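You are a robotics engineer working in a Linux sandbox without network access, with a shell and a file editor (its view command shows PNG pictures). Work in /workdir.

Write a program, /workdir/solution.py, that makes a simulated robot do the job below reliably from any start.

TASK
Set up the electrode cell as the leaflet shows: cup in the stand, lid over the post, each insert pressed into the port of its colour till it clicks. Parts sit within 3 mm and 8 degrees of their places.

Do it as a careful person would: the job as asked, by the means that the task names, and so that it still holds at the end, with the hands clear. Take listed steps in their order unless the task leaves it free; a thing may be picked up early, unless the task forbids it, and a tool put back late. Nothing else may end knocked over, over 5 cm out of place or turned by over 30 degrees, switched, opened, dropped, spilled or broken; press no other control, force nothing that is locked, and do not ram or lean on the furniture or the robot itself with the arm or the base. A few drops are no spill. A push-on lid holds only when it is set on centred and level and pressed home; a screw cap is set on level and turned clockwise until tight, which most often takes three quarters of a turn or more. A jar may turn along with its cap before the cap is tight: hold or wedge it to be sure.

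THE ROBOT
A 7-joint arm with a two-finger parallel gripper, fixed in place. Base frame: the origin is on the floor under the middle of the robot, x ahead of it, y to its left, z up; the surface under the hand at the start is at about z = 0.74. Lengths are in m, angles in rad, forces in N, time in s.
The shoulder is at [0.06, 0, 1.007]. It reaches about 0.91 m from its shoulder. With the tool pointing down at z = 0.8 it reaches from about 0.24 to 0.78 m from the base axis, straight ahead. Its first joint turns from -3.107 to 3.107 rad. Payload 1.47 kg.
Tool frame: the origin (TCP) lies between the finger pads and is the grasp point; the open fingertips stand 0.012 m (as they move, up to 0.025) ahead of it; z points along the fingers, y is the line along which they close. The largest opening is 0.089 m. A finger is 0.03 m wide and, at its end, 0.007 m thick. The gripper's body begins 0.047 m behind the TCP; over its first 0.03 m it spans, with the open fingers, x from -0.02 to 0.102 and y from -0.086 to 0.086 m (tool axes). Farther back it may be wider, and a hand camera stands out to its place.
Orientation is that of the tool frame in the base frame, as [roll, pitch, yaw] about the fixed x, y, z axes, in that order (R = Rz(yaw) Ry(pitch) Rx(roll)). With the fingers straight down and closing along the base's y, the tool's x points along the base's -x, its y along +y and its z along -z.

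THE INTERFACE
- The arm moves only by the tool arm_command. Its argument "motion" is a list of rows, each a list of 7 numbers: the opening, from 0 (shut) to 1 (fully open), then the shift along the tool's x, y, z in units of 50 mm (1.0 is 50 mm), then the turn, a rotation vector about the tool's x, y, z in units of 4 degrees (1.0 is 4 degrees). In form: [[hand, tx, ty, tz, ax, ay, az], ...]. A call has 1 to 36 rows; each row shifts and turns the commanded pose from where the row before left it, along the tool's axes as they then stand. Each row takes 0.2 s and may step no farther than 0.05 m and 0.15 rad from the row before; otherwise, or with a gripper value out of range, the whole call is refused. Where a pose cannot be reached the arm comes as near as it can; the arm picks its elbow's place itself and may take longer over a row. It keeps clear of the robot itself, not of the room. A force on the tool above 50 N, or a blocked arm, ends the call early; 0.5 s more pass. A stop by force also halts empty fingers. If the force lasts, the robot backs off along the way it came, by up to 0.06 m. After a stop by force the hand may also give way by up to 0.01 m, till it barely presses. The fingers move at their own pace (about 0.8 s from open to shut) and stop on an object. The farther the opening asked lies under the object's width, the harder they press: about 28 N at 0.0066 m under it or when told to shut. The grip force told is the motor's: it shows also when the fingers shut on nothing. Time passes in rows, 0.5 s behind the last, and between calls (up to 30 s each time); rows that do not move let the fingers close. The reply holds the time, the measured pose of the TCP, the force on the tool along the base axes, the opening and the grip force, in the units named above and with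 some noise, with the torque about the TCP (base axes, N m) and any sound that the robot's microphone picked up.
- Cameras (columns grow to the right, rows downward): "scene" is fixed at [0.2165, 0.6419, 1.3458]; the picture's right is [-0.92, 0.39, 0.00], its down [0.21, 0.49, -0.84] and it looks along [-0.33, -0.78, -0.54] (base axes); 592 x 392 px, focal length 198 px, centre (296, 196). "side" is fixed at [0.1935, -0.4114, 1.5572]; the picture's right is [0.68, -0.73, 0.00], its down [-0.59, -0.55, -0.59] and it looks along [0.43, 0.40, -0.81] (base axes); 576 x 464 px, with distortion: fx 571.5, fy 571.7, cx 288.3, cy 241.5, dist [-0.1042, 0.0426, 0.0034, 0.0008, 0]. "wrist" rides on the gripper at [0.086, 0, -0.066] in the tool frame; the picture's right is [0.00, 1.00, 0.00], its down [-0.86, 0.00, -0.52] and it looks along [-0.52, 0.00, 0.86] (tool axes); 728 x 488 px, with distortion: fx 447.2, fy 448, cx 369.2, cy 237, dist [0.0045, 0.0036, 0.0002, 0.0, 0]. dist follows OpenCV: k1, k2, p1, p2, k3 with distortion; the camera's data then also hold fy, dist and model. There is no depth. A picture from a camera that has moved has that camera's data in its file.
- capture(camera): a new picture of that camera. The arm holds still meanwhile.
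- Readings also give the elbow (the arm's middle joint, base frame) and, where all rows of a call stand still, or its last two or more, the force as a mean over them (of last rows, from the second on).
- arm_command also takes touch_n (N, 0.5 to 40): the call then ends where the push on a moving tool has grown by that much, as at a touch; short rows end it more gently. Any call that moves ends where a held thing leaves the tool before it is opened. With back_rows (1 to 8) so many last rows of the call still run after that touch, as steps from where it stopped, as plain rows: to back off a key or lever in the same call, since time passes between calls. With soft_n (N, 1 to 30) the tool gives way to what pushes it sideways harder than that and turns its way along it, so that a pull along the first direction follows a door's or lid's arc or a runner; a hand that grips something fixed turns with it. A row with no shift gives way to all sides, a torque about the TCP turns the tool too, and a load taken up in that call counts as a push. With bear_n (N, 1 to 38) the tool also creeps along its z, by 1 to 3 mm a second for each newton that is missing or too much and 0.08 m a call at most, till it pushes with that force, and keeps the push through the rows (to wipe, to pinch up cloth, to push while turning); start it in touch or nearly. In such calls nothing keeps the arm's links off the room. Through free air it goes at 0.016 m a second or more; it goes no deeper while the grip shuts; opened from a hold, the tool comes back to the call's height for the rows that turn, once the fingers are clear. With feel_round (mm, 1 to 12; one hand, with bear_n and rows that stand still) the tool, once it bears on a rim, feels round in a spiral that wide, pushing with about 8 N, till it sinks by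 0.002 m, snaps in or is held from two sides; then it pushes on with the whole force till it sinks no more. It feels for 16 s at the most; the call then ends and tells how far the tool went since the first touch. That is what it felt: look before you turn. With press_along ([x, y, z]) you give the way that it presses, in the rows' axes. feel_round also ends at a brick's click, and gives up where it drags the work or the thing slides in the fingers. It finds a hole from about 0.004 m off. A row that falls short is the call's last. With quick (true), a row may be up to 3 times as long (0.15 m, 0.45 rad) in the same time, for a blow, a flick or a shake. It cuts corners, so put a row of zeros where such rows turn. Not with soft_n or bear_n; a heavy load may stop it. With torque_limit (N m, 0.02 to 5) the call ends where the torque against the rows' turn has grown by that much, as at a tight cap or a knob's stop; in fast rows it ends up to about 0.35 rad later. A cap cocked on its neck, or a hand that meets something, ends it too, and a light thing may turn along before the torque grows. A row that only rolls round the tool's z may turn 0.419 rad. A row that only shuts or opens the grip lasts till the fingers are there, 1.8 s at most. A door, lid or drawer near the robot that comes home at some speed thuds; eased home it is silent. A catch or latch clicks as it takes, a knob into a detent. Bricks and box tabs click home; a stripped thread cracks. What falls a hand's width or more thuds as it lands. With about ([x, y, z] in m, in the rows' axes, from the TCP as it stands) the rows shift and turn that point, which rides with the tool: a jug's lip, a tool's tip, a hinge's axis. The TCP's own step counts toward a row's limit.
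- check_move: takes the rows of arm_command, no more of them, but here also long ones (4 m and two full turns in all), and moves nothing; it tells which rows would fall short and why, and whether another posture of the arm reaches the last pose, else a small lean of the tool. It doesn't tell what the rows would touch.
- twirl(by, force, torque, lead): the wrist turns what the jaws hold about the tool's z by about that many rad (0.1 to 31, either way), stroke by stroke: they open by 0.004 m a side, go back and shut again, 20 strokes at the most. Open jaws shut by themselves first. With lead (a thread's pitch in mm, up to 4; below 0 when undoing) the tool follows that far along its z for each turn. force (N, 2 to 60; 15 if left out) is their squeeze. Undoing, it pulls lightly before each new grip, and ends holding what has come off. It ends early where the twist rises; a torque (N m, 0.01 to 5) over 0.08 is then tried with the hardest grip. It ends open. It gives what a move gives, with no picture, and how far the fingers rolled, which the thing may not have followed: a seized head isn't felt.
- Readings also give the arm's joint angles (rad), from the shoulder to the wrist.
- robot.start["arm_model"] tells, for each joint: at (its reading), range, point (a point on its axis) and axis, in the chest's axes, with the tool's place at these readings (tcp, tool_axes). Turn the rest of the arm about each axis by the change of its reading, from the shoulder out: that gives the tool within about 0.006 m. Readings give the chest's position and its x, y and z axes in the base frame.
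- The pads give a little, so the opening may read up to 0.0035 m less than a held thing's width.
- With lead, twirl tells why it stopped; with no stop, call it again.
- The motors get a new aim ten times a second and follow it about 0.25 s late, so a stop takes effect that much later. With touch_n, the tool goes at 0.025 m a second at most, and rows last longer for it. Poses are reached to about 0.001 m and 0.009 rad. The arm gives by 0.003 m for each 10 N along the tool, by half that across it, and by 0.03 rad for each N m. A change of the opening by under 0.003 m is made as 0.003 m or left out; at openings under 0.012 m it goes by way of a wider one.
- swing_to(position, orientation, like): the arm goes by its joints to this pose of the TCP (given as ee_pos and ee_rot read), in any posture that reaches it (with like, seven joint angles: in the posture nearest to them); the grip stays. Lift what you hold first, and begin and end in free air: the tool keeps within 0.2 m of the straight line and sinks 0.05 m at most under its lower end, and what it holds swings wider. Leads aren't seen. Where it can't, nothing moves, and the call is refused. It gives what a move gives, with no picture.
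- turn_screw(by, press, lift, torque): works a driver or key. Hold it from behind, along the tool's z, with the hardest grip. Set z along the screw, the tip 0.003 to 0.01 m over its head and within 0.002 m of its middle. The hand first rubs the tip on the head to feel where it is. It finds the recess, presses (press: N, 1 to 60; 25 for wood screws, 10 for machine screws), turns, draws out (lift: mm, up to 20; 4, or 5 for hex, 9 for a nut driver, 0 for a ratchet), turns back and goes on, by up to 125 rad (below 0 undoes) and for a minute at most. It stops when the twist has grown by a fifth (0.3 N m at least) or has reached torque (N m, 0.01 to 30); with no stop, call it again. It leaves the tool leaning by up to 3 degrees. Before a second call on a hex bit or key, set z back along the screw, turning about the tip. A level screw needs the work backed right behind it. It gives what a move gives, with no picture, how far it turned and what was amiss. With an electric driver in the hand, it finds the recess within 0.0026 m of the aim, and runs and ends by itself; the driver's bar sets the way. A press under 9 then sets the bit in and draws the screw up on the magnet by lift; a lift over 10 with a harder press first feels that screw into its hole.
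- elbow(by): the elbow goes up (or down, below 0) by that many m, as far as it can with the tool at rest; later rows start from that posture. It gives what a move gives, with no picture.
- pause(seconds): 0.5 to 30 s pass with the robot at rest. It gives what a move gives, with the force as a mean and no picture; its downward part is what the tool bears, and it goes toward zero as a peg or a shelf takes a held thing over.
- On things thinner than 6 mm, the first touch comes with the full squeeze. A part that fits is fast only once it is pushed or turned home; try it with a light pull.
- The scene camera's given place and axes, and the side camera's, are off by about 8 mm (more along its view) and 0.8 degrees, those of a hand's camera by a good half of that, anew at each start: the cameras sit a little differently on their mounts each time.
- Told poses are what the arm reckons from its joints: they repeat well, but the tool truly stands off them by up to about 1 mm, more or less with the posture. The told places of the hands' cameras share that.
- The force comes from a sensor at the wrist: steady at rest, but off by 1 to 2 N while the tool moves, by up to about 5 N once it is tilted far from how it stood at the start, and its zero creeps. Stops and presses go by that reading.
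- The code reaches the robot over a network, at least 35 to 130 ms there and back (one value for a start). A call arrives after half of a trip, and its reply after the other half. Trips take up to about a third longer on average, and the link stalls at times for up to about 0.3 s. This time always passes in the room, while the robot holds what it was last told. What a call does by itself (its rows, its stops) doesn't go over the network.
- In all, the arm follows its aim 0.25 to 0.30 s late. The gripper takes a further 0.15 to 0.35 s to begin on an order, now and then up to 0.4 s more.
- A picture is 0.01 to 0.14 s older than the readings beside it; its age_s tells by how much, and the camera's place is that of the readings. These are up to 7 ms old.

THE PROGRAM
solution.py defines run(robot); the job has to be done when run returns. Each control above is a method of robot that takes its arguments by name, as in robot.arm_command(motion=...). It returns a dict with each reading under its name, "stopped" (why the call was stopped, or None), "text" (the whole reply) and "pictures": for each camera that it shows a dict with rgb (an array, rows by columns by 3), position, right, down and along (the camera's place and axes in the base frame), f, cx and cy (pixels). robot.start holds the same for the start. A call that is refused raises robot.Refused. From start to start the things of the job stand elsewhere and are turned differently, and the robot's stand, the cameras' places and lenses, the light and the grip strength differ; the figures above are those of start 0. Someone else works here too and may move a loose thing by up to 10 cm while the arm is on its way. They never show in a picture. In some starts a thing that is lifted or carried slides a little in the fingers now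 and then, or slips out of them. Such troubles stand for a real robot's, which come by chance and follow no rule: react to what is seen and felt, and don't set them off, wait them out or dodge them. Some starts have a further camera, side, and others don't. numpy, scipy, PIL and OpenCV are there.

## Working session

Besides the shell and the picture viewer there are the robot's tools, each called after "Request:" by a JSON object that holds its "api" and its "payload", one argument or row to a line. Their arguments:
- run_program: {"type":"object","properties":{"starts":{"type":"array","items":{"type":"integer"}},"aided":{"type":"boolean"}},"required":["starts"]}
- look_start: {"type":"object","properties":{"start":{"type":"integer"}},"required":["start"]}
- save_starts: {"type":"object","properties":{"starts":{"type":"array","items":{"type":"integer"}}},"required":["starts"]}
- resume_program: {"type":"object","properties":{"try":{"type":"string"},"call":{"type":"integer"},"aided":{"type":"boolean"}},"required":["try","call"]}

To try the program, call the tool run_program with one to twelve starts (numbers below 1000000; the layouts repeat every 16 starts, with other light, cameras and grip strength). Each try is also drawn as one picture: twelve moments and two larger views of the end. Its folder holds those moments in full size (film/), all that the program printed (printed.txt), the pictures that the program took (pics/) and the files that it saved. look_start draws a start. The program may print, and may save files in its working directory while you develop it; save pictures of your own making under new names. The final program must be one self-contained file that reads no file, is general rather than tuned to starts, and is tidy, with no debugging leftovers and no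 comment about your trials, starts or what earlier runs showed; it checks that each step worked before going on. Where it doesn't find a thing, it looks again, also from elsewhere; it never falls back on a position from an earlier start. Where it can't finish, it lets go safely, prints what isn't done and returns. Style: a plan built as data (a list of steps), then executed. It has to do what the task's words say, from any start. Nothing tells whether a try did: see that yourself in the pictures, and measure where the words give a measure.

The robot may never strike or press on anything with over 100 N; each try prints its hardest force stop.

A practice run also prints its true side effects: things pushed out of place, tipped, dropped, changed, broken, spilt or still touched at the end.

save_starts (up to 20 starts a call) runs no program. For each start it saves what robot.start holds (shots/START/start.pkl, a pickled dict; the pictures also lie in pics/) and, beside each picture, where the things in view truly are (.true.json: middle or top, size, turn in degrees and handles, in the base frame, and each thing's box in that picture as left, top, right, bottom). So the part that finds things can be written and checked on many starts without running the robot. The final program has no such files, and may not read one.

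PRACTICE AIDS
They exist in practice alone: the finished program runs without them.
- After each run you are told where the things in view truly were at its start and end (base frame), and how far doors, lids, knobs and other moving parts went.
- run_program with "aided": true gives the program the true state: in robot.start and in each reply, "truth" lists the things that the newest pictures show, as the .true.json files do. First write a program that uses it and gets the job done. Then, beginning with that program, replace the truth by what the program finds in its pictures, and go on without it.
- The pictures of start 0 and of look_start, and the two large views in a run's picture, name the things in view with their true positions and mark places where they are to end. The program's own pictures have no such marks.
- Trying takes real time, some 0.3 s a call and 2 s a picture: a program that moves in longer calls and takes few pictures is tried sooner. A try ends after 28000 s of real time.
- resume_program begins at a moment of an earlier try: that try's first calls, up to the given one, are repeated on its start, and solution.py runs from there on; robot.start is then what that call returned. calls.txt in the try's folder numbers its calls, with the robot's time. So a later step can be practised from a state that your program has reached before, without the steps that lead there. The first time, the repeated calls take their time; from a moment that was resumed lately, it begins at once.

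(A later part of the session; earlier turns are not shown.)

View /workdir/dev/m_wrist.png

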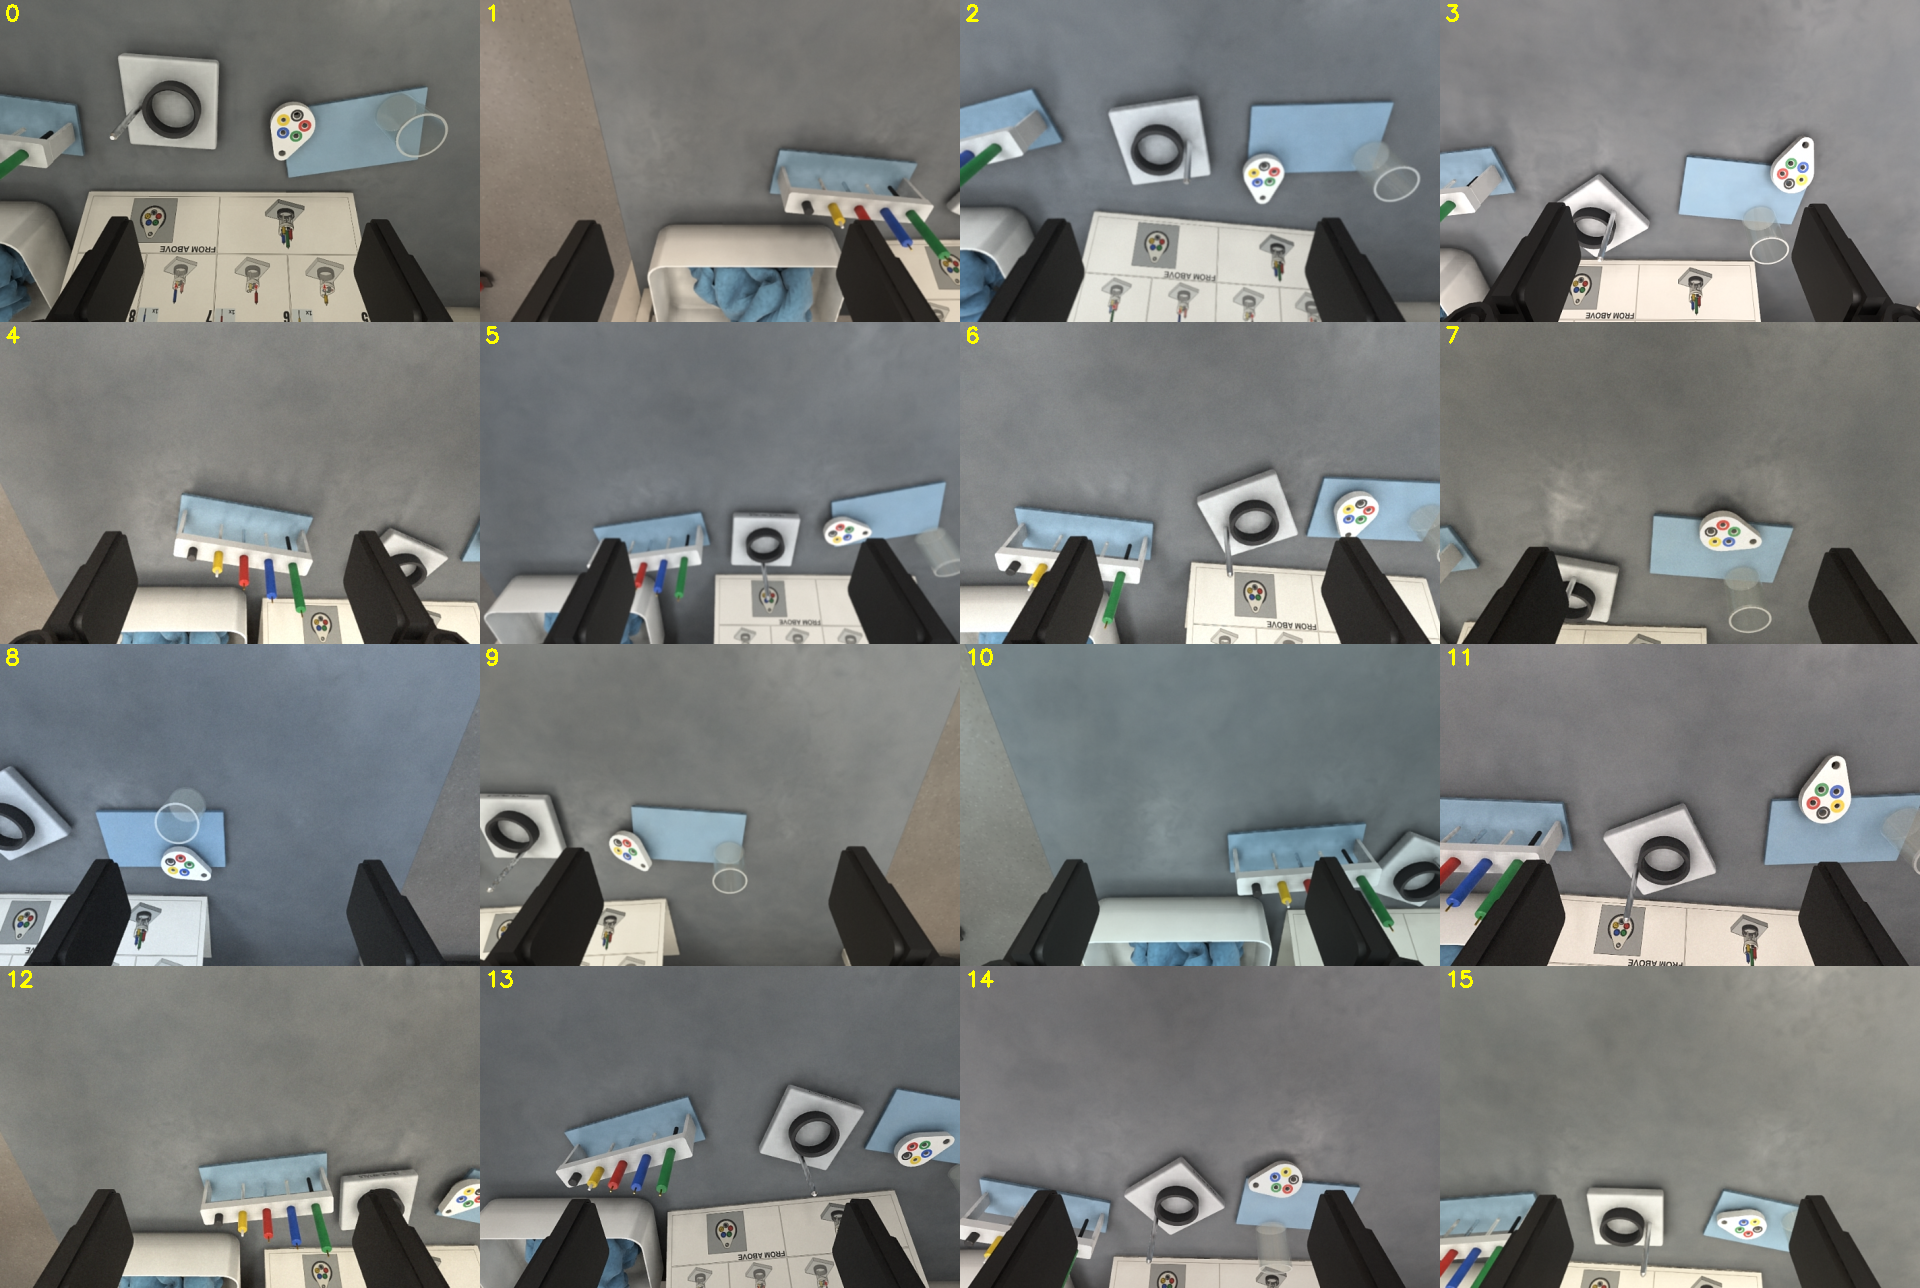

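View /workdir/dev/m_side.png

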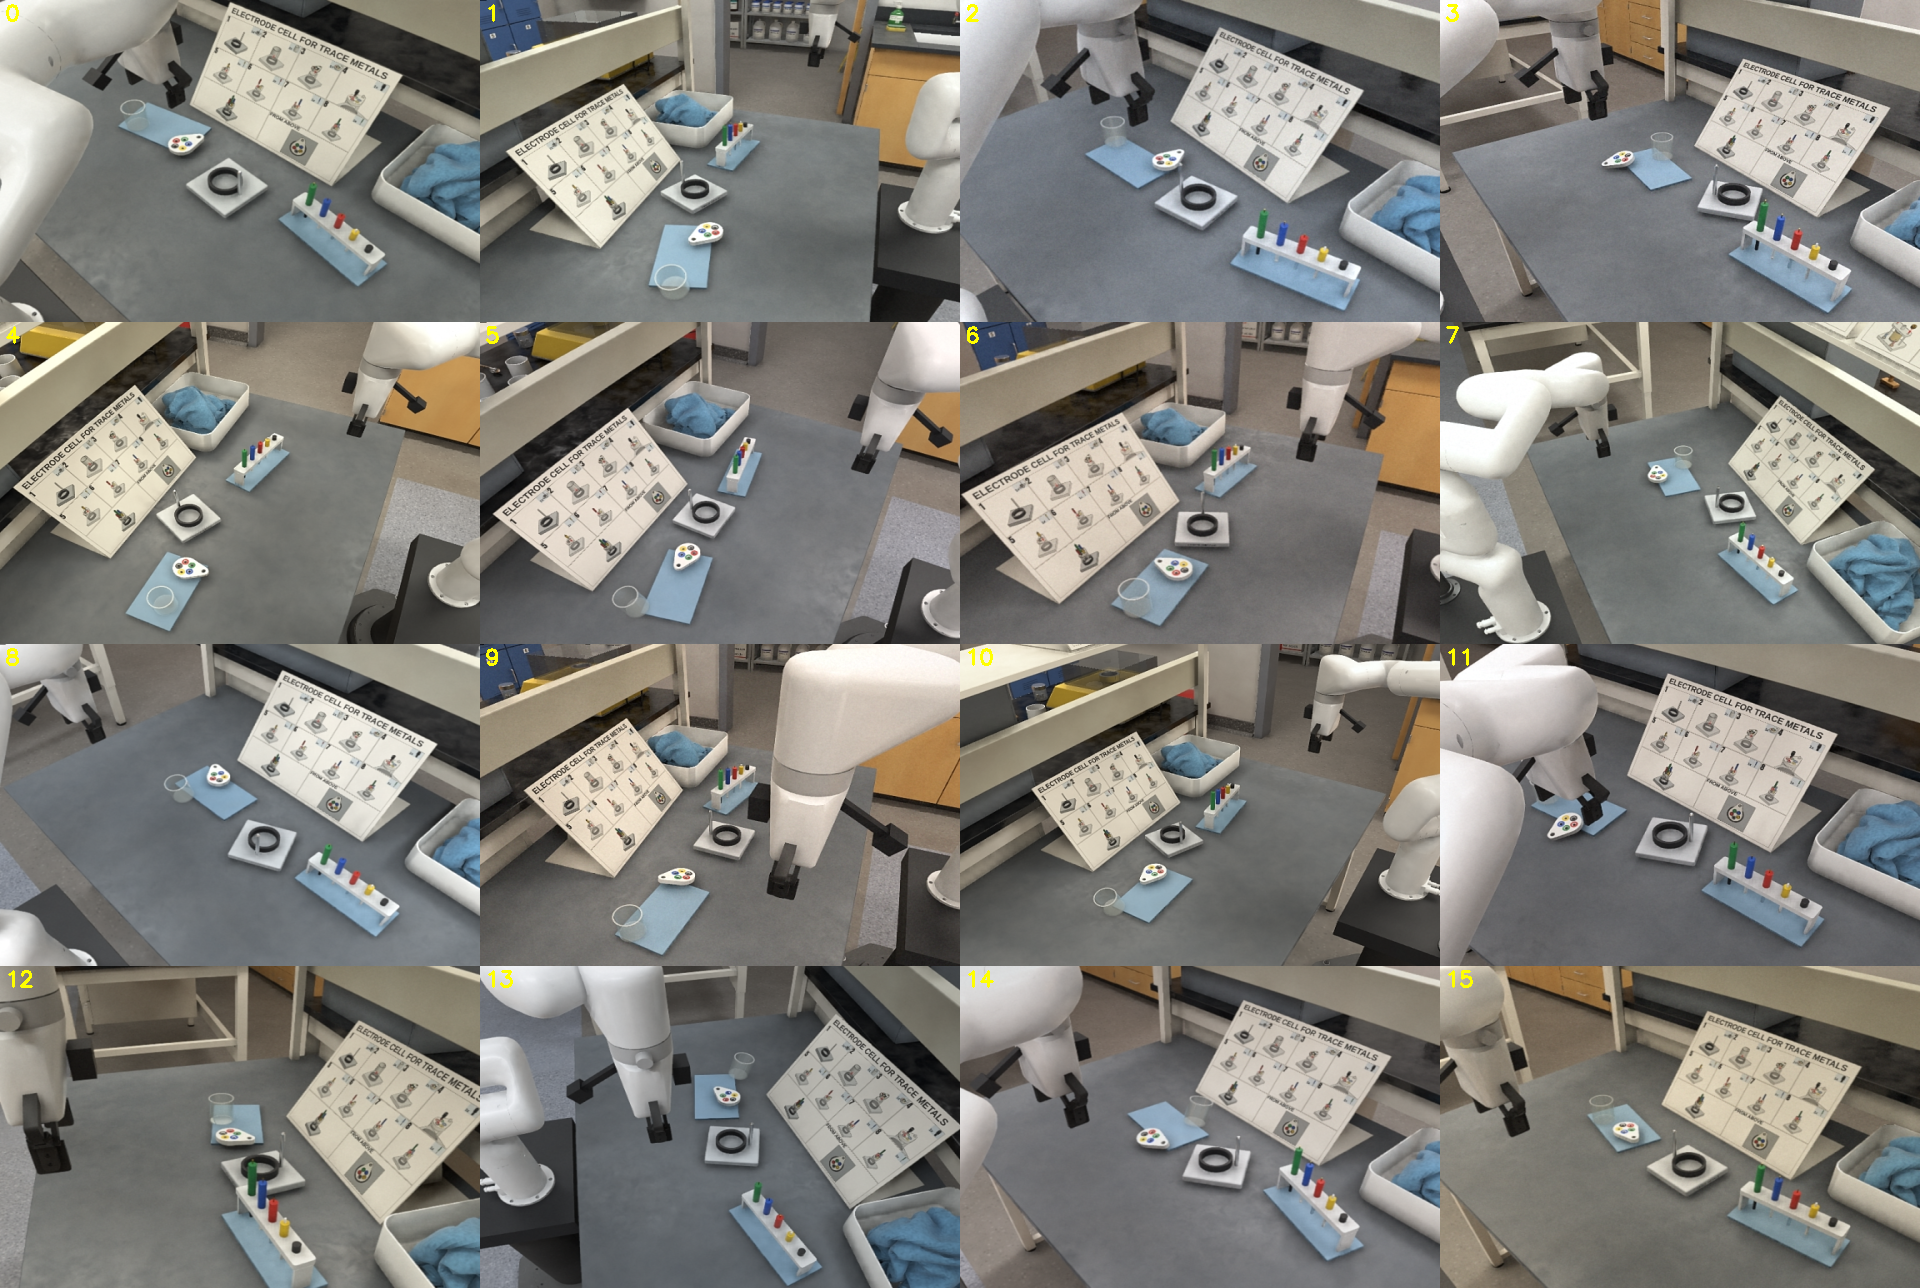

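```bash
cd /workdir; python3 -c "
import json
for s in range(16):
    T={}
    for c in ['scene','side','wrist']:
        for t in json.load(open(f'shots/{s}/pics/000_{c}.true.json'))['things']: T[t['name']]=t
    print('---',s)
    for n in sorted(T):
        t=T[n]; print('  ',n[:18].ljust(18),t['centre'],t['size'],t['yaw'],t['foot_top_z'][0], t['tilt'] or '')
"
```

```text
--- 0
   cell leaflet       [0.808, 0.031, 0.873] [0.42, 0.193, 0.265] -90.0 0.74 
   cell lid           [0.598, 0.128, 0.757] [0.058, 0.083, 0.019] -105.0 0.748 
   cell parts board   [0.61, 0.218, 0.744] [0.19, 0.11, 0.008] -79.0 0.74 
   cell stand         [0.562, -0.027, 0.797] [0.12, 0.12, 0.114] 176.0 0.74 
   counter electrode  [0.593, -0.269, 0.812] [0.013, 0.013, 0.113] -98.0 0.756 
   electrode holder   [0.593, -0.269, 0.778] [0.21, 0.08, 0.076] -98.0 0.74 
   gas inlet tube     [0.588, -0.304, 0.803] [0.013, 0.013, 0.103] -98.0 0.752 
   glass cell cup     [0.573, 0.269, 0.783] [0.055, 0.055, 0.07] 103.0 0.748 
   port stopper       [0.583, -0.34, 0.816] [0.013, 0.013, 0.032] -98.0 0.8 
   reference electrod [0.598, -0.233, 0.819] [0.013, 0.013, 0.127] -98.0 0.756 
   working electrode  [0.602, -0.197, 0.827] [0.013, 0.013, 0.141] -98.0 0.756 
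--- 1
   cell lid           [0.521, 0.249, 0.757] [0.058, 0.083, 0.019] -29.0 0.748 
   cell stand         [0.611, 0.097, 0.797] [0.12, 0.12, 0.114] -114.0 0.74 
   counter electrode  [0.587, -0.162, 0.812] [0.013, 0.013, 0.113] -96.0 0.756 
   electrode holder   [0.587, -0.162, 0.778] [0.21, 0.08, 0.076] -96.0 0.74 
   gas inlet tube     [0.583, -0.197, 0.803] [0.013, 0.013, 0.103] -96.0 0.752 
   glass cell cup     [0.516, 0.414, 0.781] [0.055, 0.055, 0.07] -31.0 0.736 16
   port stopper       [0.579, -0.233, 0.816] [0.013, 0.013, 0.032] -96.0 0.8 
   reference electrod [0.591, -0.126, 0.819] [0.013, 0.013, 0.127] -96.0 0.756 
   working electrode  [0.595, -0.09, 0.827] [0.013, 0.013, 0.141] -96.0 0.756 
--- 2
   cell leaflet       [0.817, 0.213, 0.873] [0.42, 0.193, 0.265] -97.0 0.74 
   cell lid           [0.618, 0.287, 0.757] [0.058, 0.083, 0.019] -86.0 0.748 
   cell parts board   [0.56, 0.359, 0.744] [0.19, 0.11, 0.008] -88.0 0.74 
   cell stand         [0.561, 0.141, 0.797] [0.12, 0.12, 0.114] 9.0 0.74 
   counter electrode  [0.55, -0.115, 0.812] [0.013, 0.013, 0.113] -75.0 0.756 
   electrode holder   [0.55, -0.115, 0.778] [0.21, 0.08, 0.076] -75.0 0.74 
   gas inlet tube     [0.559, -0.149, 0.803] [0.013, 0.013, 0.103] -75.0 0.752 
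   glass cell cup     [0.585, 0.444, 0.783] [0.055, 0.055, 0.07] 18.0 0.748 
   port stopper       [0.568, -0.184, 0.816] [0.013, 0.013, 0.032] -75.0 0.8 
   reference electrod [0.541, -0.08, 0.819] [0.013, 0.013, 0.127] -75.0 0.756 
   working electrode  [0.532, -0.045, 0.827] [0.013, 0.013, 0.141] -75.0 0.756 
--- 3
   cell lid           [0.6, 0.236, 0.755] [0.058, 0.083, 0.019] 72.0 0.732 17
   cell parts board   [0.659, 0.17, 0.744] [0.19, 0.11, 0.008] -96.0 0.74 
   cell stand         [0.707, -0.06, 0.797] [0.12, 0.12, 0.114] 36.0 0.74 
   counter electrode  [0.635, -0.292, 0.812] [0.013, 0.013, 0.113] -82.0 0.756 
   gas inlet tube     [0.64, -0.328, 0.803] [0.013, 0.013, 0.103] -82.0 0.752 
   glass cell cup     [0.707, 0.201, 0.783] [0.055, 0.055, 0.07] -11.0 0.748 
   port stopper       [0.645, -0.363, 0.816] [0.013, 0.013, 0.032] -82.0 0.8 
   reference electrod [0.63, -0.256, 0.819] [0.013, 0.013, 0.127] -82.0 0.756 
   working electrode  [0.625, -0.221, 0.827] [0.013, 0.013, 0.141] -82.0 0.756 
--- 4
   cell lid           [0.635, 0.205, 0.757] [0.058, 0.083, 0.019] 100.0 0.748 
   cell stand         [0.719, 0.06, 0.797] [0.12, 0.12, 0.114] -117.0 0.74 
   counter electrode  [0.634, -0.205, 0.812] [0.013, 0.013, 0.113] -102.0 0.756 
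   electrode holder   [0.634, -0.205, 0.778] [0.21, 0.08, 0.076] -102.0 0.74 
   gas inlet tube     [0.627, -0.24, 0.803] [0.013, 0.013, 0.103] -102.0 0.752 
   glass cell cup     [0.643, 0.311, 0.783] [0.055, 0.055, 0.07] -131.0 0.748 
   port stopper       [0.619, -0.276, 0.816] [0.013, 0.013, 0.032] -102.0 0.8 
   reference electrod [0.642, -0.17, 0.819] [0.013, 0.013, 0.127] -102.0 0.756 
   working electrode  [0.65, -0.135, 0.826] [0.013, 0.013, 0.141] -102.0 0.756 
--- 5
   cell lid           [0.65, 0.124, 0.757] [0.058, 0.083, 0.019] 1.0 0.748 
   cell stand         [0.68, -0.026, 0.797] [0.12, 0.12, 0.114] -92.0 0.74 
   counter electrode  [0.676, -0.239, 0.812] [0.013, 0.013, 0.113] -80.0 0.756 
   gas inlet tube     [0.683, -0.274, 0.803] [0.013, 0.013, 0.103] -80.0 0.752 
   glass cell cup     [0.68, 0.292, 0.78] [0.055, 0.055, 0.07] 8.0 0.739 13
   port stopper       [0.689, -0.31, 0.816] [0.013, 0.013, 0.032] -80.0 0.8 
   reference electrod [0.67, -0.203, 0.819] [0.013, 0.013, 0.127] -80.0 0.756 
   working electrode  [0.663, -0.168, 0.827] [0.013, 0.013, 0.141] -80.0 0.756 
--- 6
   cell lid           [0.61, 0.249, 0.757] [0.058, 0.083, 0.019] -93.0 0.748 
   cell parts board   [0.612, 0.291, 0.744] [0.19, 0.11, 0.008] -93.0 0.74 
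   cell stand         [0.616, 0.096, 0.797] [0.12, 0.12, 0.114] -156.0 0.74 
   counter electrode  [0.661, -0.161, 0.812] [0.013, 0.013, 0.113] -98.0 0.756 
   electrode holder   [0.661, -0.161, 0.778] [0.21, 0.08, 0.076] -98.0 0.74 
   gas inlet tube     [0.656, -0.196, 0.803] [0.013, 0.013, 0.103] -98.0 0.752 
   glass cell cup     [0.621, 0.368, 0.783] [0.055, 0.055, 0.07] 9.0 0.748 
   port stopper       [0.651, -0.232, 0.816] [0.013, 0.013, 0.032] -98.0 0.8 
   reference electrod [0.666, -0.125, 0.819] [0.013, 0.013, 0.127] -98.0 0.756 
   working electrode  [0.672, -0.09, 0.827] [0.013, 0.013, 0.141] -98.0 0.756 
--- 7
   cell lid           [0.555, 0.398, 0.757] [0.058, 0.083, 0.019] -17.0 0.748 
   cell parts board   [0.601, 0.385, 0.744] [0.19, 0.11, 0.008] -96.0 0.74 
   cell stand         [0.676, 0.168, 0.797] [0.12, 0.12, 0.114] 76.0 0.74 
   counter electrode  [0.615, -0.081, 0.812] [0.013, 0.013, 0.113] -80.0 0.756 
   gas inlet tube     [0.621, -0.117, 0.803] [0.013, 0.013, 0.103] -80.0 0.752 
   glass cell cup     [0.653, 0.424, 0.783] [0.055, 0.055, 0.07] 60.0 0.748 
   port stopper       [0.627, -0.152, 0.816] [0.013, 0.013, 0.032] -80.0 0.8 
   reference electrod [0.609, -0.046, 0.819] [0.013, 0.013, 0.127] -80.0 0.756 
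   working electrode  [0.602, -0.01, 0.827] [0.013, 0.013, 0.141] -80.0 0.756 
--- 8
   cell lid           [0.649, 0.245, 0.757] [0.058, 0.083, 0.019] -31.0 0.748 
   cell parts board   [0.61, 0.21, 0.744] [0.19, 0.11, 0.008] -90.0 0.74 
   cell stand         [0.561, -0.007, 0.797] [0.12, 0.12, 0.114] 115.0 0.74 
   counter electrode  [0.582, -0.224, 0.812] [0.013, 0.013, 0.113] -89.0 0.756 
   gas inlet tube     [0.583, -0.26, 0.803] [0.013, 0.013, 0.103] -89.0 0.752 
   glass cell cup     [0.536, 0.253, 0.78] [0.055, 0.055, 0.07] 65.0 0.738 12
   port stopper       [0.583, -0.296, 0.816] [0.013, 0.013, 0.032] -89.0 0.8 
   reference electrod [0.582, -0.188, 0.819] [0.013, 0.013, 0.127] -89.0 0.756 
   working electrode  [0.582, -0.152, 0.827] [0.013, 0.013, 0.141] -89.0 0.756 
--- 9
   cell lid           [0.651, 0.196, 0.758] [0.058, 0.083, 0.019] -44.0 0.735 16
   cell parts board   [0.631, 0.293, 0.744] [0.19, 0.11, 0.008] -95.0 0.74 
   cell stand         [0.604, 0.017, 0.797] [0.12, 0.12, 0.114] -91.0 0.74 
   counter electrode  [0.662, -0.209, 0.812] [0.013, 0.013, 0.113] -102.0 0.756 
   gas inlet tube     [0.654, -0.245, 0.803] [0.013, 0.013, 0.103] -102.0 0.752 
   glass cell cup     [0.663, 0.363, 0.783] [0.055, 0.055, 0.07] 66.0 0.748 
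   port stopper       [0.647, -0.28, 0.816] [0.013, 0.013, 0.032] -102.0 0.8 
   reference electrod [0.669, -0.174, 0.819] [0.013, 0.013, 0.127] -102.0 0.756 
   working electrode  [0.677, -0.139, 0.826] [0.013, 0.013, 0.141] -102.0 0.756 
--- 10
   cell lid           [0.622, 0.308, 0.757] [0.058, 0.083, 0.019] -3.0 0.748 
   cell stand         [0.668, 0.139, 0.797] [0.12, 0.12, 0.114] 67.0 0.74 
   counter electrode  [0.625, -0.062, 0.812] [0.013, 0.013, 0.113] -85.0 0.756 
   electrode holder   [0.625, -0.062, 0.778] [0.21, 0.08, 0.076] -85.0 0.74 
   gas inlet tube     [0.628, -0.098, 0.803] [0.013, 0.013, 0.103] -85.0 0.752 
   glass cell cup     [0.631, 0.46, 0.781] [0.055, 0.055, 0.07] -134.0 0.736 18
   port stopper       [0.631, -0.134, 0.816] [0.013, 0.013, 0.032] -85.0 0.8 
   reference electrod [0.621, -0.027, 0.819] [0.013, 0.013, 0.127] -85.0 0.756 
   working electrode  [0.618, 0.009, 0.827] [0.013, 0.013, 0.141] -85.0 0.756 
--- 11
   cell leaflet       [0.85, 0.119, 0.873] [0.42, 0.193, 0.265] -95.0 0.74 
   cell lid           [0.537, 0.296, 0.753] [0.058, 0.083, 0.019] 83.0 0.732 15
   cell parts board   [0.608, 0.332, 0.744] [0.19, 0.11, 0.008] -87.0 0.74 
   cell stand         [0.641, 0.092, 0.797] [0.12, 0.12, 0.114] -156.0 0.74 
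   counter electrode  [0.6, -0.141, 0.812] [0.013, 0.013, 0.113] -92.0 0.756 
   electrode holder   [0.6, -0.141, 0.778] [0.21, 0.08, 0.076] -92.0 0.74 
   gas inlet tube     [0.599, -0.177, 0.803] [0.013, 0.013, 0.103] -92.0 0.752 
   glass cell cup     [0.59, 0.411, 0.783] [0.055, 0.055, 0.07] -99.0 0.748 
   port stopper       [0.598, -0.213, 0.816] [0.013, 0.013, 0.032] -92.0 0.8 
   reference electrod [0.602, -0.105, 0.819] [0.013, 0.013, 0.127] -92.0 0.756 
   working electrode  [0.603, -0.069, 0.827] [0.013, 0.013, 0.141] -92.0 0.756 
--- 12
   cell lid           [0.724, 0.227, 0.757] [0.058, 0.083, 0.019] -125.0 0.748 
   cell stand         [0.739, 0.089, 0.797] [0.12, 0.12, 0.114] -82.0 0.74 
   counter electrode  [0.693, -0.106, 0.812] [0.013, 0.013, 0.113] -82.0 0.756 
   electrode holder   [0.693, -0.106, 0.778] [0.21, 0.08, 0.076] -82.0 0.74 
   gas inlet tube     [0.699, -0.142, 0.803] [0.013, 0.013, 0.103] -82.0 0.752 
   glass cell cup     [0.718, 0.329, 0.783] [0.055, 0.055, 0.07] 86.0 0.748 
   port stopper       [0.704, -0.178, 0.816] [0.013, 0.013, 0.032] -82.0 0.8 
   reference electrod [0.688, -0.071, 0.819] [0.013, 0.013, 0.127] -82.0 0.756 
   working electrode  [0.683, -0.035, 0.827] [0.013, 0.013, 0.141] -82.0 0.756 
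--- 13
   cell lid           [0.557, 0.197, 0.757] [0.058, 0.083, 0.019] 28.0 0.748 
   cell stand         [0.531, 0.015, 0.797] [0.12, 0.12, 0.114] -108.0 0.74 
   counter electrode  [0.545, -0.258, 0.812] [0.013, 0.013, 0.113] -73.0 0.756 
   electrode holder   [0.545, -0.258, 0.778] [0.21, 0.08, 0.076] -73.0 0.74 
   gas inlet tube     [0.556, -0.292, 0.803] [0.013, 0.013, 0.103] -73.0 0.752 
   glass cell cup     [0.623, 0.297, 0.78] [0.055, 0.055, 0.07] 116.0 0.737 13
   port stopper       [0.567, -0.327, 0.816] [0.013, 0.013, 0.032] -73.0 0.8 
   reference electrod [0.535, -0.224, 0.819] [0.013, 0.013, 0.127] -73.0 0.756 
   working electrode  [0.524, -0.189, 0.827] [0.013, 0.013, 0.141] -73.0 0.756 
--- 14
   cell lid           [0.646, 0.194, 0.755] [0.058, 0.083, 0.019] -171.0 0.737 14
   cell stand         [0.691, 0.036, 0.797] [0.12, 0.12, 0.114] -144.0 0.74 
   counter electrode  [0.718, -0.189, 0.812] [0.013, 0.013, 0.113] -105.0 0.756 
   gas inlet tube     [0.708, -0.224, 0.803] [0.013, 0.013, 0.103] -105.0 0.752 
   glass cell cup     [0.779, 0.202, 0.781] [0.055, 0.055, 0.07] -5.0 0.739 17
   port stopper       [0.699, -0.259, 0.816] [0.013, 0.013, 0.032] -105.0 0.8 
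   reference electrod [0.727, -0.155, 0.819] [0.013, 0.013, 0.127] -105.0 0.756 
   working electrode  [0.737, -0.12, 0.827] [0.013, 0.013, 0.141] -105.0 0.756 
--- 15
   cell lid           [0.654, 0.231, 0.757] [0.058, 0.083, 0.019] 165.0 0.748 
   cell stand         [0.651, 0.041, 0.797] [0.12, 0.12, 0.114] -2.0 0.74 
   counter electrode  [0.652, -0.209, 0.812] [0.013, 0.013, 0.113] -84.0 0.756 
   gas inlet tube     [0.656, -0.245, 0.803] [0.013, 0.013, 0.103] -84.0 0.752 
   glass cell cup     [0.659, 0.327, 0.783] [0.055, 0.055, 0.07] 14.0 0.748 
   port stopper       [0.66, -0.281, 0.816] [0.013, 0.013, 0.032] -84.0 0.8 
   reference electrod [0.649, -0.173, 0.819] [0.013, 0.013, 0.127] -84.0 0.756 
   working electrode  [0.645, -0.137, 0.827] [0.013, 0.013, 0.141] -84.0 0.756 
```

```bash
cd /workdir; cat > dev/base.py <<'EOF'
import numpy as np, cv2, pickle, time
from scipy.spatial.transform import Rotation as Rot

def rot_of(r): return Rot.from_euler('xyz', r['ee_rot']).as_matrix()
def down(yaw=0.0, pitch=0.0, roll=0.0):
    return Rot.from_euler('z', yaw).as_matrix() @ Rot.from_euler('y', -pitch).as_matrix() @ Rot.from_euler('x', roll).as_matrix() @ np.diag([-1., 1., -1.])

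class Arm:
    def __init__(s, robot):
        s.robot = robot; s.r = robot.start; s.hand = 1.0; s.log=[]
    @property
    def p(s): return np.array(s.r['ee_pos'])
    @property
    def R(s): return rot_of(s.r)
    def rows(s, p, R, step=0.04, astep=0.12, p0=None, R0=None):
        p0 = s.p if p0 is None else p0; R0 = s.R if R0 is None else R0
        rv = Rot.from_matrix(R0.T @ R).as_rotvec()
        n = max(1, int(np.ceil(max(np.linalg.norm(p - p0) / step, np.linalg.norm(rv) / astep))))
        out = []
        for i in range(n):
            Ri = R0 @ Rot.from_rotvec(rv * i / n).as_matrix()
            out.append([s.hand, *(Ri.T @ (p - p0) / n / 0.05), *(rv / n / np.radians(4))])
        return [[float(v) for v in r] for r in out]
    def go(s, p, R=None, step=0.04, **kw):
        R = s.R if R is None else R
        rows = s.rows(np.array(p, float), R, step)
        for i in range(0, len(rows), 36):
            s.r = s.robot.arm_command(motion=rows[i:i + 36], **kw)
            if s.r['stopped']: break
        print('go', np.round(p, 4), 'err', np.round((s.p - p) * 1000, 1), np.round(np.degrees(Rot.from_matrix(R.T @ s.R).as_rotvec()), 2), s.r['stopped'], s.r['force'], list(s.r['pictures']), 't', s.r['t'])
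        return s.r
    def snap(s, name, cam='wrist'):
        r = s.robot.capture(camera=cam)
        d = dict(r['pictures'][cam]); d.update({k: r.get(k) for k in ('ee_pos', 'ee_rot', 'truth', 'grip_width','joint angles')})
        pickle.dump(d, open(name + '.pkl', 'wb'))
        return r
EOF
cat dev/base.py > solution.py; cat >> solution.py <<'EOF'

def run(robot):
    a = Arm(robot)
    T = {t['name']: t for t in robot.start['truth']}
    print(robot.start['truth'][:2])
    lf = np.array(T['cell leaflet']['centre'])
    for i,(dy,z,x) in enumerate([(0,1.0,0.6),(0.1,1.0,0.70),(-0.1,1.0,0.70),(0.1,0.93,0.65),(-0.1,0.93,0.65)]):
        r=a.go([x, lf[1]+dy, z], down(0, 0.45))
        if i==0: print(r['text']); print([k for k in r])
        r=a.snap(f'leaf{i}')
        if i==0: print(r['text']); print([k for k in r])
    a.go([0.6,0,1.0],down())
    for n,z in [('cell stand',0.90),('cell lid',0.83),('glass cell cup',0.87),('counter electrode',0.93)]:
        c=np.array(T[n]['centre'])
        a.go([c[0]-0.03,c[1],0.98],down())
        a.go([c[0]-0.03,c[1],z],down())
        a.snap(n.split()[-1]+'_a')
        a.go([c[0]-0.03,c[1],z],down(0,-0.5))
        a.snap(n.split()[-1]+'_b')
        a.go([c[0]-0.03,c[1],0.98],down())
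EOF
```

```text
(no output)
```

Request:
{"api": "run_program", "payload": {
  "starts": [0],
  "aided": true
}}

```text
start 0: the program ran to its end; ended at 40 s after 35 calls; force stops 0; side effects: none; picture: runs/002_start0/film.png
truly, at the start (base frame, m): cell stand middle [0.562, -0.027, 0.797], turned 176.0 degrees; glass cell cup middle [0.573, 0.269, 0.783], turned 103.0 degrees; cell lid middle [0.598, 0.128, 0.757], turned -105.0 degrees; port stopper middle [0.583, -0.34, 0.816], turned -98.0 degrees; gas inlet tube middle [0.588, -0.304, 0.803], turned -98.0 degrees; counter electrode middle [0.593, -0.269, 0.812], turned -98.0 degrees; reference electrode middle [0.598, -0.233, 0.819], turned -98.0 degrees; working electrode middle [0.602, -0.197, 0.827], turned -98.0 degrees; cell parts board middle [0.61, 0.218, 0.744], turned -79.0 degrees; cell leaflet middle [0.808, 0.031, 0.873], turned -90.0 degrees; electrode holder middle [0.593, -0.269, 0.778], turned -98.0 degrees
truly, at the end (base frame, m): cell stand middle [0.562, -0.027, 0.797], turned 176.0 degrees; glass cell cup middle [0.573, 0.269, 0.783], turned 103.0 degrees; cell lid middle [0.598, 0.128, 0.757], turned -105.0 degrees; port stopper middle [0.583, -0.34, 0.816], turned -98.0 degrees; gas inlet tube middle [0.588, -0.304, 0.803], turned -98.0 degrees; counter electrode middle [0.593, -0.269, 0.812], turned -98.0 degrees; reference electrode middle [0.598, -0.233, 0.819], turned -98.0 degrees; working electrode middle [0.602, -0.197, 0.827], turned -98.0 degrees; electrode holder middle [0.593, -0.269, 0.778], turned -98.0 degrees; blue scrub top middle [0.847, -0.382, 0.788], its own corners (two of the hem, then the upper outer ends) [[0.753,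 -0.391, 0.747], [0.857, -0.363, 0.746], [0.766, -0.512, 0.756], [0.778, -0.323, 0.745]], the middle of its top edge [0.957, -0.415, 0.749], 12% lying open; laundry basket middle [0.855, -0.405, 0.785], turned -90.0 degrees; cell leaflet middle [0.808, 0.031, 0.873], turned -90.0 degrees
75, -2.524]
elbow: [0.1142, -0.1278, 1.2699]
joints allow a turn about the tool's z of: [5.934, -0.698]
chest position: [-0.0001, 0.0001, 1.0069]
chest axes: [[1.0, 0.0, 0.0], [0.0, 1.0, 0.0], [0.0, 0.0, 1.0]]
['stopped', 'text', 't', 'ee_pos', 'ee_rot', 'force', 'torque', 'grip_width', 'finger_force', 'joint angles', 'elbow', "joints allow a turn about the tool's z of", 'chest position', 'chest axes', 'truth', 'pictures']
taken
['stopped', 'text', 'taken', 'truth', 'pictures']
go [0.7   0.131 1.   ] err [ 0.4 -0.4 -0.4] [0.06 0.17 0.08] None [0.0, 0.1, -0.2] [] t 2.9
go [ 0.7   -0.069  1.   ] err [0. 1. 0.] [-0.01 -0.11  0.03] None [0.2, -0.1, 0.1] [] t 5.4
go [0.65  0.131 0.93 ] err [ 0.7 -1.6 -0.7] [ 0.25 -0.11  0.08] None [-0.3, -0.3, -0.2] [] t 7.3
go [ 0.65  -0.069  0.93 ] err [1.  2.1 0.5] [-0.29 -0.23 -0.29] None [0.3, 0.4, 0.0] [] t 9.0
go [0.6 0.  1. ] err [-0.2 -1.1 -0.4] [-0.03 -0.    0.09] None [0.3, -0.3, -1.4] [] t 10.5
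go [ 0.532 -0.027  0.98 ] err [ 0.2 -0.3  0.2] [-0.02  0.17  0.21] None [0.2, 0.1, -0.1] [] t 12.3
go [ 0.532 -0.027  0.9  ] err [0.1 0.4 0. ] [ 0.03  0.06 -0.26] None [0.3, -0.2, -0.2] [] t 13.6
go [ 0.532 -0.027  0.9  ] err [-0.2 -0.3  0.8] [ 0.19 -0.06 -0.18] None [0.0, -0.2, -0.6] [] t 15.3
go [ 0.532 -0.027  0.98 ] err [-0.2 -0.4 -1.3] [0.09 0.11 0.21] None [0.1, 0.2, -0.1] [] t 17.2
go [0.568 0.128 0.98 ] err [-0.1 -0.8  1.4] [-0.21 -0.29 -0.09] None [-0.2, 0.0, -0.1] [] t 19.4
go [0.568 0.128 0.83 ] err [-0.3  1.1  0.4] [-0.09 -0.    0.09] None [-0.2, -0.1, -0.1] [] t 21.5
go [0.568 0.128 0.83 ] err [ 0.6  0.  -0.7] [-0.01  0.29  0.18] None [0.4, -0.4, -0.1] [] t 23.2
go [0.568 0.128 0.98 ] err [-0.9 -0.5 -0.2] [-0.03 -0.17 -0.03] None [0.1, -0.5, -0.5] [] t 24.9
go [0.543 0.269 0.98 ] err [ 0.4 -0.4 -0.2] [0.09 0.   0.09] None [0.0, 0.0, -0.4] [] t 26.3
go [0.543 0.269 0.87 ] err [-0.9  0.8 -0.2] [-0.02  0.   -0.03] None [0.1, -0.2, -0.4] [] t 27.7
go [0.543 0.269 0.87 ] err [0.6 0.6 0.4] [-0.14 -0.06 -0.43] None [0.1, -0.1, -0.1] [] t 29.5
go [0.543 0.269 0.98 ] err [-0.1 -0.1  0.3] [0.21 0.06 0.09] None [-0.1, 0.3, -0.5] [] t 31.4
go [ 0.563 -0.269  0.98 ] err [-0.9  1.4  0.3] [0.09 0.06 0.09] None [0.1, -0.2, -0.1] [] t 35.5
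go [ 0.563 -0.269  0.93 ] err [ 0.5 -0.7 -0.1] [0.09 0.06 0.09] None [-0.1, 0.0, -0.1] [] t 37.3
go [ 0.563 -0.269  0.93 ] err [ 0.  -0.9  0.1] [-0.11 -8.88  0.02] None [0.0, -0.6, -0.3] [] t 39.0
go [ 0.563 -0.269  0.98 ] err [0.3 0.5 0.4] [ 0.09  0.4  -0.02] None [-0.2, -0.7, -0.6] [] t 40.3
```

```bash
cd /workdir; ls -R runs/002_start0 | head -80; head -c 3000 runs/002_start0/printed.txt; cat runs/002_start0/calls.txt | cut -c1-200 | head
```

```text
runs/002_start0:
calls.txt
cup_a.pkl
cup_b.pkl
electrode_a.pkl
electrode_b.pkl
film
film.png
leaf0.pkl
leaf1.pkl
leaf2.pkl
leaf3.pkl
leaf4.pkl
lid_a.pkl
lid_b.pkl
pics
printed.txt
solution.py
stand_a.pkl
stand_b.pkl

runs/002_start0/film:
00_0s.png
01_5s.png
02_5s.png
03_11s.png
04_17s.png
05_17s.png
06_23s.png
07_23s.png
08_30s.png
09_36s.png
10_36s.png
11_40s.png

runs/002_start0/pics:
000_scene.json
000_scene.png
000_side.json
000_side.png
000_wrist.json
000_wrist.png
002_wrist.json
002_wrist.png
004_wrist.json
004_wrist.png
007_wrist.json
007_wrist.png
009_wrist.json
009_wrist.png
011_wrist.json
011_wrist.png
016_wrist.json
016_wrist.png
018_wrist.json
018_wrist.png
023_wrist.json
023_wrist.png
026_wrist.json
026_wrist.png
030_wrist.json
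030_wrist.png
033_wrist.json
033_wrist.png
038_wrist.json
038_wrist.png
040_wrist.json
040_wrist.png
[{'name': 'cell stand', 'centre': [0.562, -0.027, 0.797], 'size': [0.12, 0.12, 0.114], 'yaw': 176.0, 'tilt': 0, 'foot_top_z': [0.74, 0.854]}, {'name': 'glass cell cup', 'centre': [0.573, 0.269, 0.783], 'size': [0.055, 0.055, 0.07], 'yaw': 103.0, 'tilt': 0, 'foot_top_z': [0.748, 0.818]}]
go [0.6   0.031 1.   ] err [-0.4  0.4  0.6] [ 0.01  0.11 -0.03] None [0.0, 0.4, -0.4] [] t 1.4
t: 1.4
ee_pos: [0.5996, 0.0314, 1.0006]
ee_rot: [3.142, 0.448, -3.141]
force: [0.0, 0.4, -0.4]
torque: [-0.05, -0.04, -0.02]
grip_width: 0.0888
finger_force: 0.1
joint angles: [1.587, -0.489, -1.381, 2.135, -0.803, 0.775, -2.524]
elbow: [0.1142, -0.1278, 1.2699]
joints allow a turn about the tool's z of: [5.934, -0.698]
chest position: [-0.0001, 0.0001, 1.0069]
chest axes: [[1.0, 0.0, 0.0], [0.0, 1.0, 0.0], [0.0, 0.0, 1.0]]
['stopped', 'text', 't', 'ee_pos', 'ee_rot', 'force', 'torque', 'grip_width', 'finger_force', 'joint angles', 'elbow', "joints allow a turn about the tool's z of", 'chest position', 'chest axes', 'truth', 'pictures']
taken
['stopped', 'text', 'taken', 'truth', 'pictures']
go [0.7   0.131 1.   ] err [ 0.4 -0.4 -0.4] [0.06 0.17 0.08] None [0.0, 0.1, -0.2] [] t 2.9
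go [ 0.7   -0.069  1.   ] err [0. 1. 0.] [-0.01 -0.11  0.03] None [0.2, -0.1, 0.1] [] t 5.4
go [0.65  0.131 0.93 ] err [ 0.7 -1.6 -0.7] [ 0.25 -0.11  0.08] None [-0.3, -0.3, -0.2] [] t 7.3
go [ 0.65  -0.069  0.93 ] err [1.  2.1 0.5] [-0.29 -0.23 -0.29] None [0.3, 0.4, 0.0] [] t 9.0
go [0.6 0.  1. ] err [-0.2 -1.1 -0.4] [-0.03 -0.    0.09] None [0.3, -0.3, -1.4] [] t 10.5
go [ 0.532 -0.027  0.98 ] err [ 0.2 -0.3  0.2] [-0.02  0.17  0.21] None [0.2, 0.1, -0.1] [] t 12.3
go [ 0.532 -0.027  0.9  ] err [0.1 0.4 0. ] [ 0.03  0.06 -0.26] None [0.3, -0.2, -0.2] [] t 13.6
go [ 0.532 -0.027  0.9  ] err [-0.2 -0.3  0.8] [ 0.19 -0.06 -0.18] None [0.0, -0.2, -0.6] [] t 15.3
go [ 0.532 -0.027  0.98 ] err [-0.2 -0.4 -1.3] [0.09 0.11 0.21] None [0.1, 0.2, -0.1] [] t 17.2
go [0.568 0.128 0.98 ] err [-0.1 -0.8  1.4] [-0.21 -0.29 -0.09] None [-0.2, 0.0, -0.1] [] t 19.4
go [0.568 0.128 0.83 ] err [-0.3  1.1  0.4] [-0.09 -0.    0.09] None [-0.2, -0.1, -0.1] [] t 21.5
go [0.568 0.128 0.83 ] err [ 0.6  0.  -0.7] [-0.01  0.29  0.18] None [0.4, -0.4, -0.1] [] t 23.2
go [0.568 0.128 0.98 ] err [-0.9 -0.5 -0.2] [-0.03 -0.17 -0.03] None [0.1, -0.5, -0.5] [] t 24.9
go [0.543 0.269 0.98 ] err [ 0.4 -0.4 -0.2] [0.09 0.   0.09] None [0.0, 0.0, -0.4] [] t 26.3
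go [0.543 0.269 0.87 ] err [-0.9  0.8 -0.2] [-0.02  0.   -0.03] None [0.1, -0.2, -0.4] [] t 27.7
go [0.543 0.269 0.87 ] err [0.6 0.6 0.4] [-0.14 -0.06 -0.43] None [0.1, -0.1, -0.1] [] t 29.5
go [0.543 0.269 0.98 ] err [-0.1 -0.1  0.3] [0.21 0.06 0.09] None [-0.1, 0.3, -0.5] [] t 31.4
go [ 0.563 -0.269  0.98 ] err [-0.9  1.4  0.3] [0.09 0.06 0.09] None [0.1, -0.2, -0.1] [] t 35.5
go [ 0.563 -0.269  0.93 ] err [ 0.5 -0.7 -0.1] [0.09 0.06 0.09] None [-0.1, 0.0, -0.1] [] t 37.3
go [ 0.563 -0.269  0.93 ] err [ 0.  -0.9  0.1] [-0.11 -8.88  0.02] None [0.0, -0.6, -0.3] [] t 391 1.4 s arm_command
2 1.5 s capture
3 2.9 s arm_command
4 3.0 s capture
5 5.4 s arm_command
6 5.5 s capture
7 7.3 s arm_command
8 7.4 s capture
9 9.0 s arm_command
10 9.1 s capture
```

View /workdir/runs/002_start0/film.png

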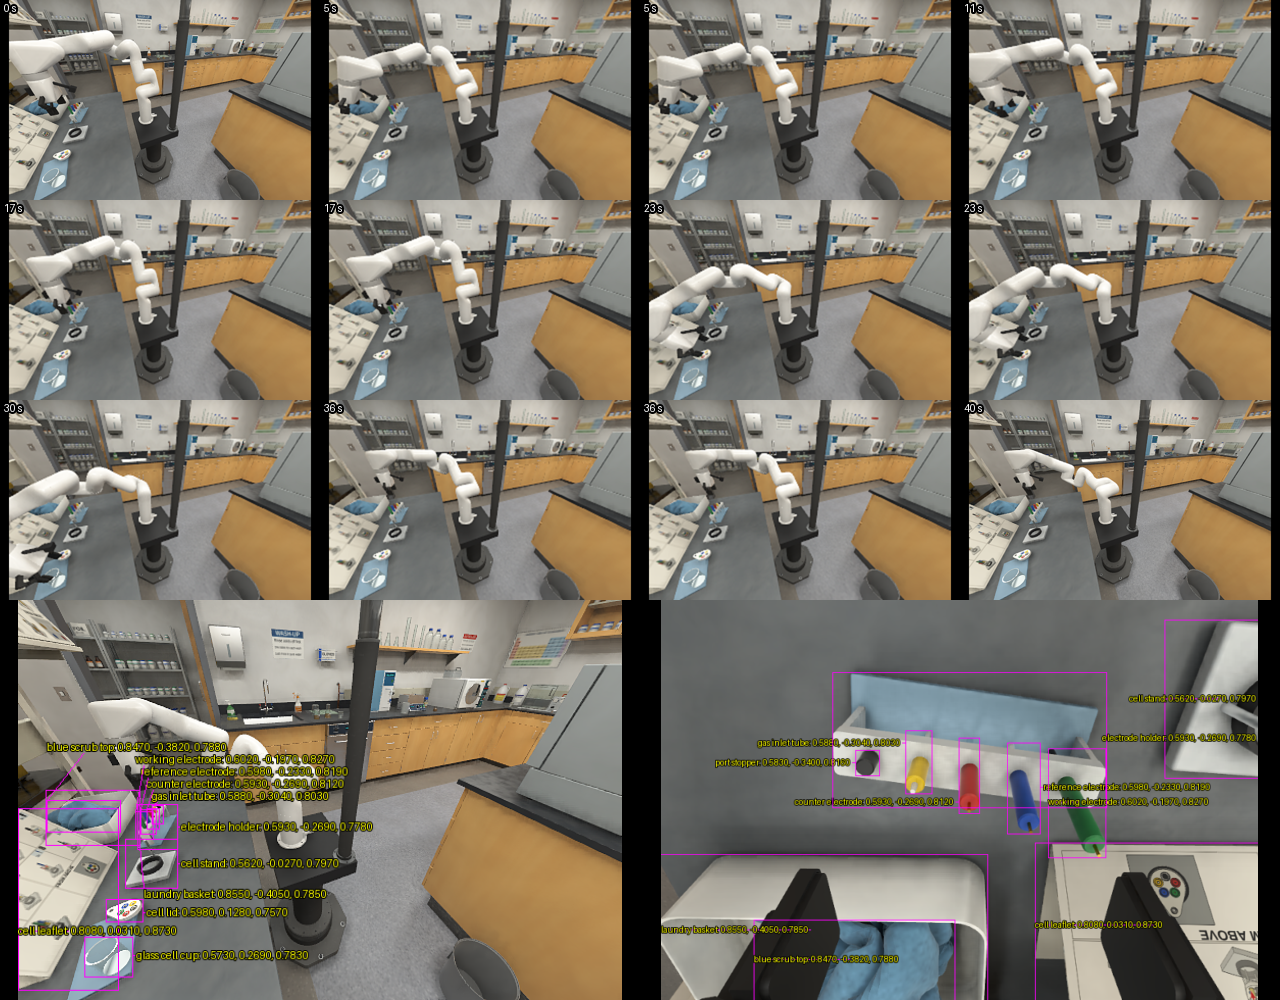

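```bash
cd /workdir; cat > dev/mont.py <<'EOF'
import sys,pickle,cv2,numpy as np
def load(f):
    if f.endswith('.pkl'): return pickle.load(open(f,'rb'))['rgb'][:,:,::-1].copy()
    return cv2.imread(f)
def mont(ims,cols,out,names=None):
    h=max(i.shape[0] for i in ims); w=max(i.shape[1] for i in ims)
    rows=-(-len(ims)//cols); M=np.zeros((rows*h,cols*w,3),np.uint8)
    for k,i in enumerate(ims):
        i=i.copy()
        if names: cv2.putText(i,names[k],(3,14),0,0.5,(0,255,255),1)
        M[k//cols*h:k//cols*h+i.shape[0],k%cols*w:k%cols*w+i.shape[1]]=i
    cv2.imwrite(out,M)
if __name__=='__main__':
    out,cols,sc=sys.argv[1],int(sys.argv[2]),float(sys.argv[3])
    fs=sys.argv[4:]
    ims=[load(f) for f in fs]
    if sc<0: ims=[i[::-1,::-1] for i in ims]
    ims=[cv2.resize(i,None,fx=abs(sc),fy=abs(sc),interpolation=cv2.INTER_CUBIC if abs(sc)>1 else cv2.INTER_AREA) for i in ims]
    mont(ims,cols,out,[f.split('/')[1][-8:]+' '+f.split('/')[-1] for f in fs])
EOF
r=runs/002_start0; python3 dev/mont.py dev/a.png 2 -1.3 $r/leaf[1-4].pkl; python3 dev/mont.py dev/b.png 2 1.2 $r/{stand,lid}_?.pkl;  python3 dev/mont.py dev/c.png 2 1.2 $r/{cup,electrode}_?.pkl
```

```text
(no output)
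```

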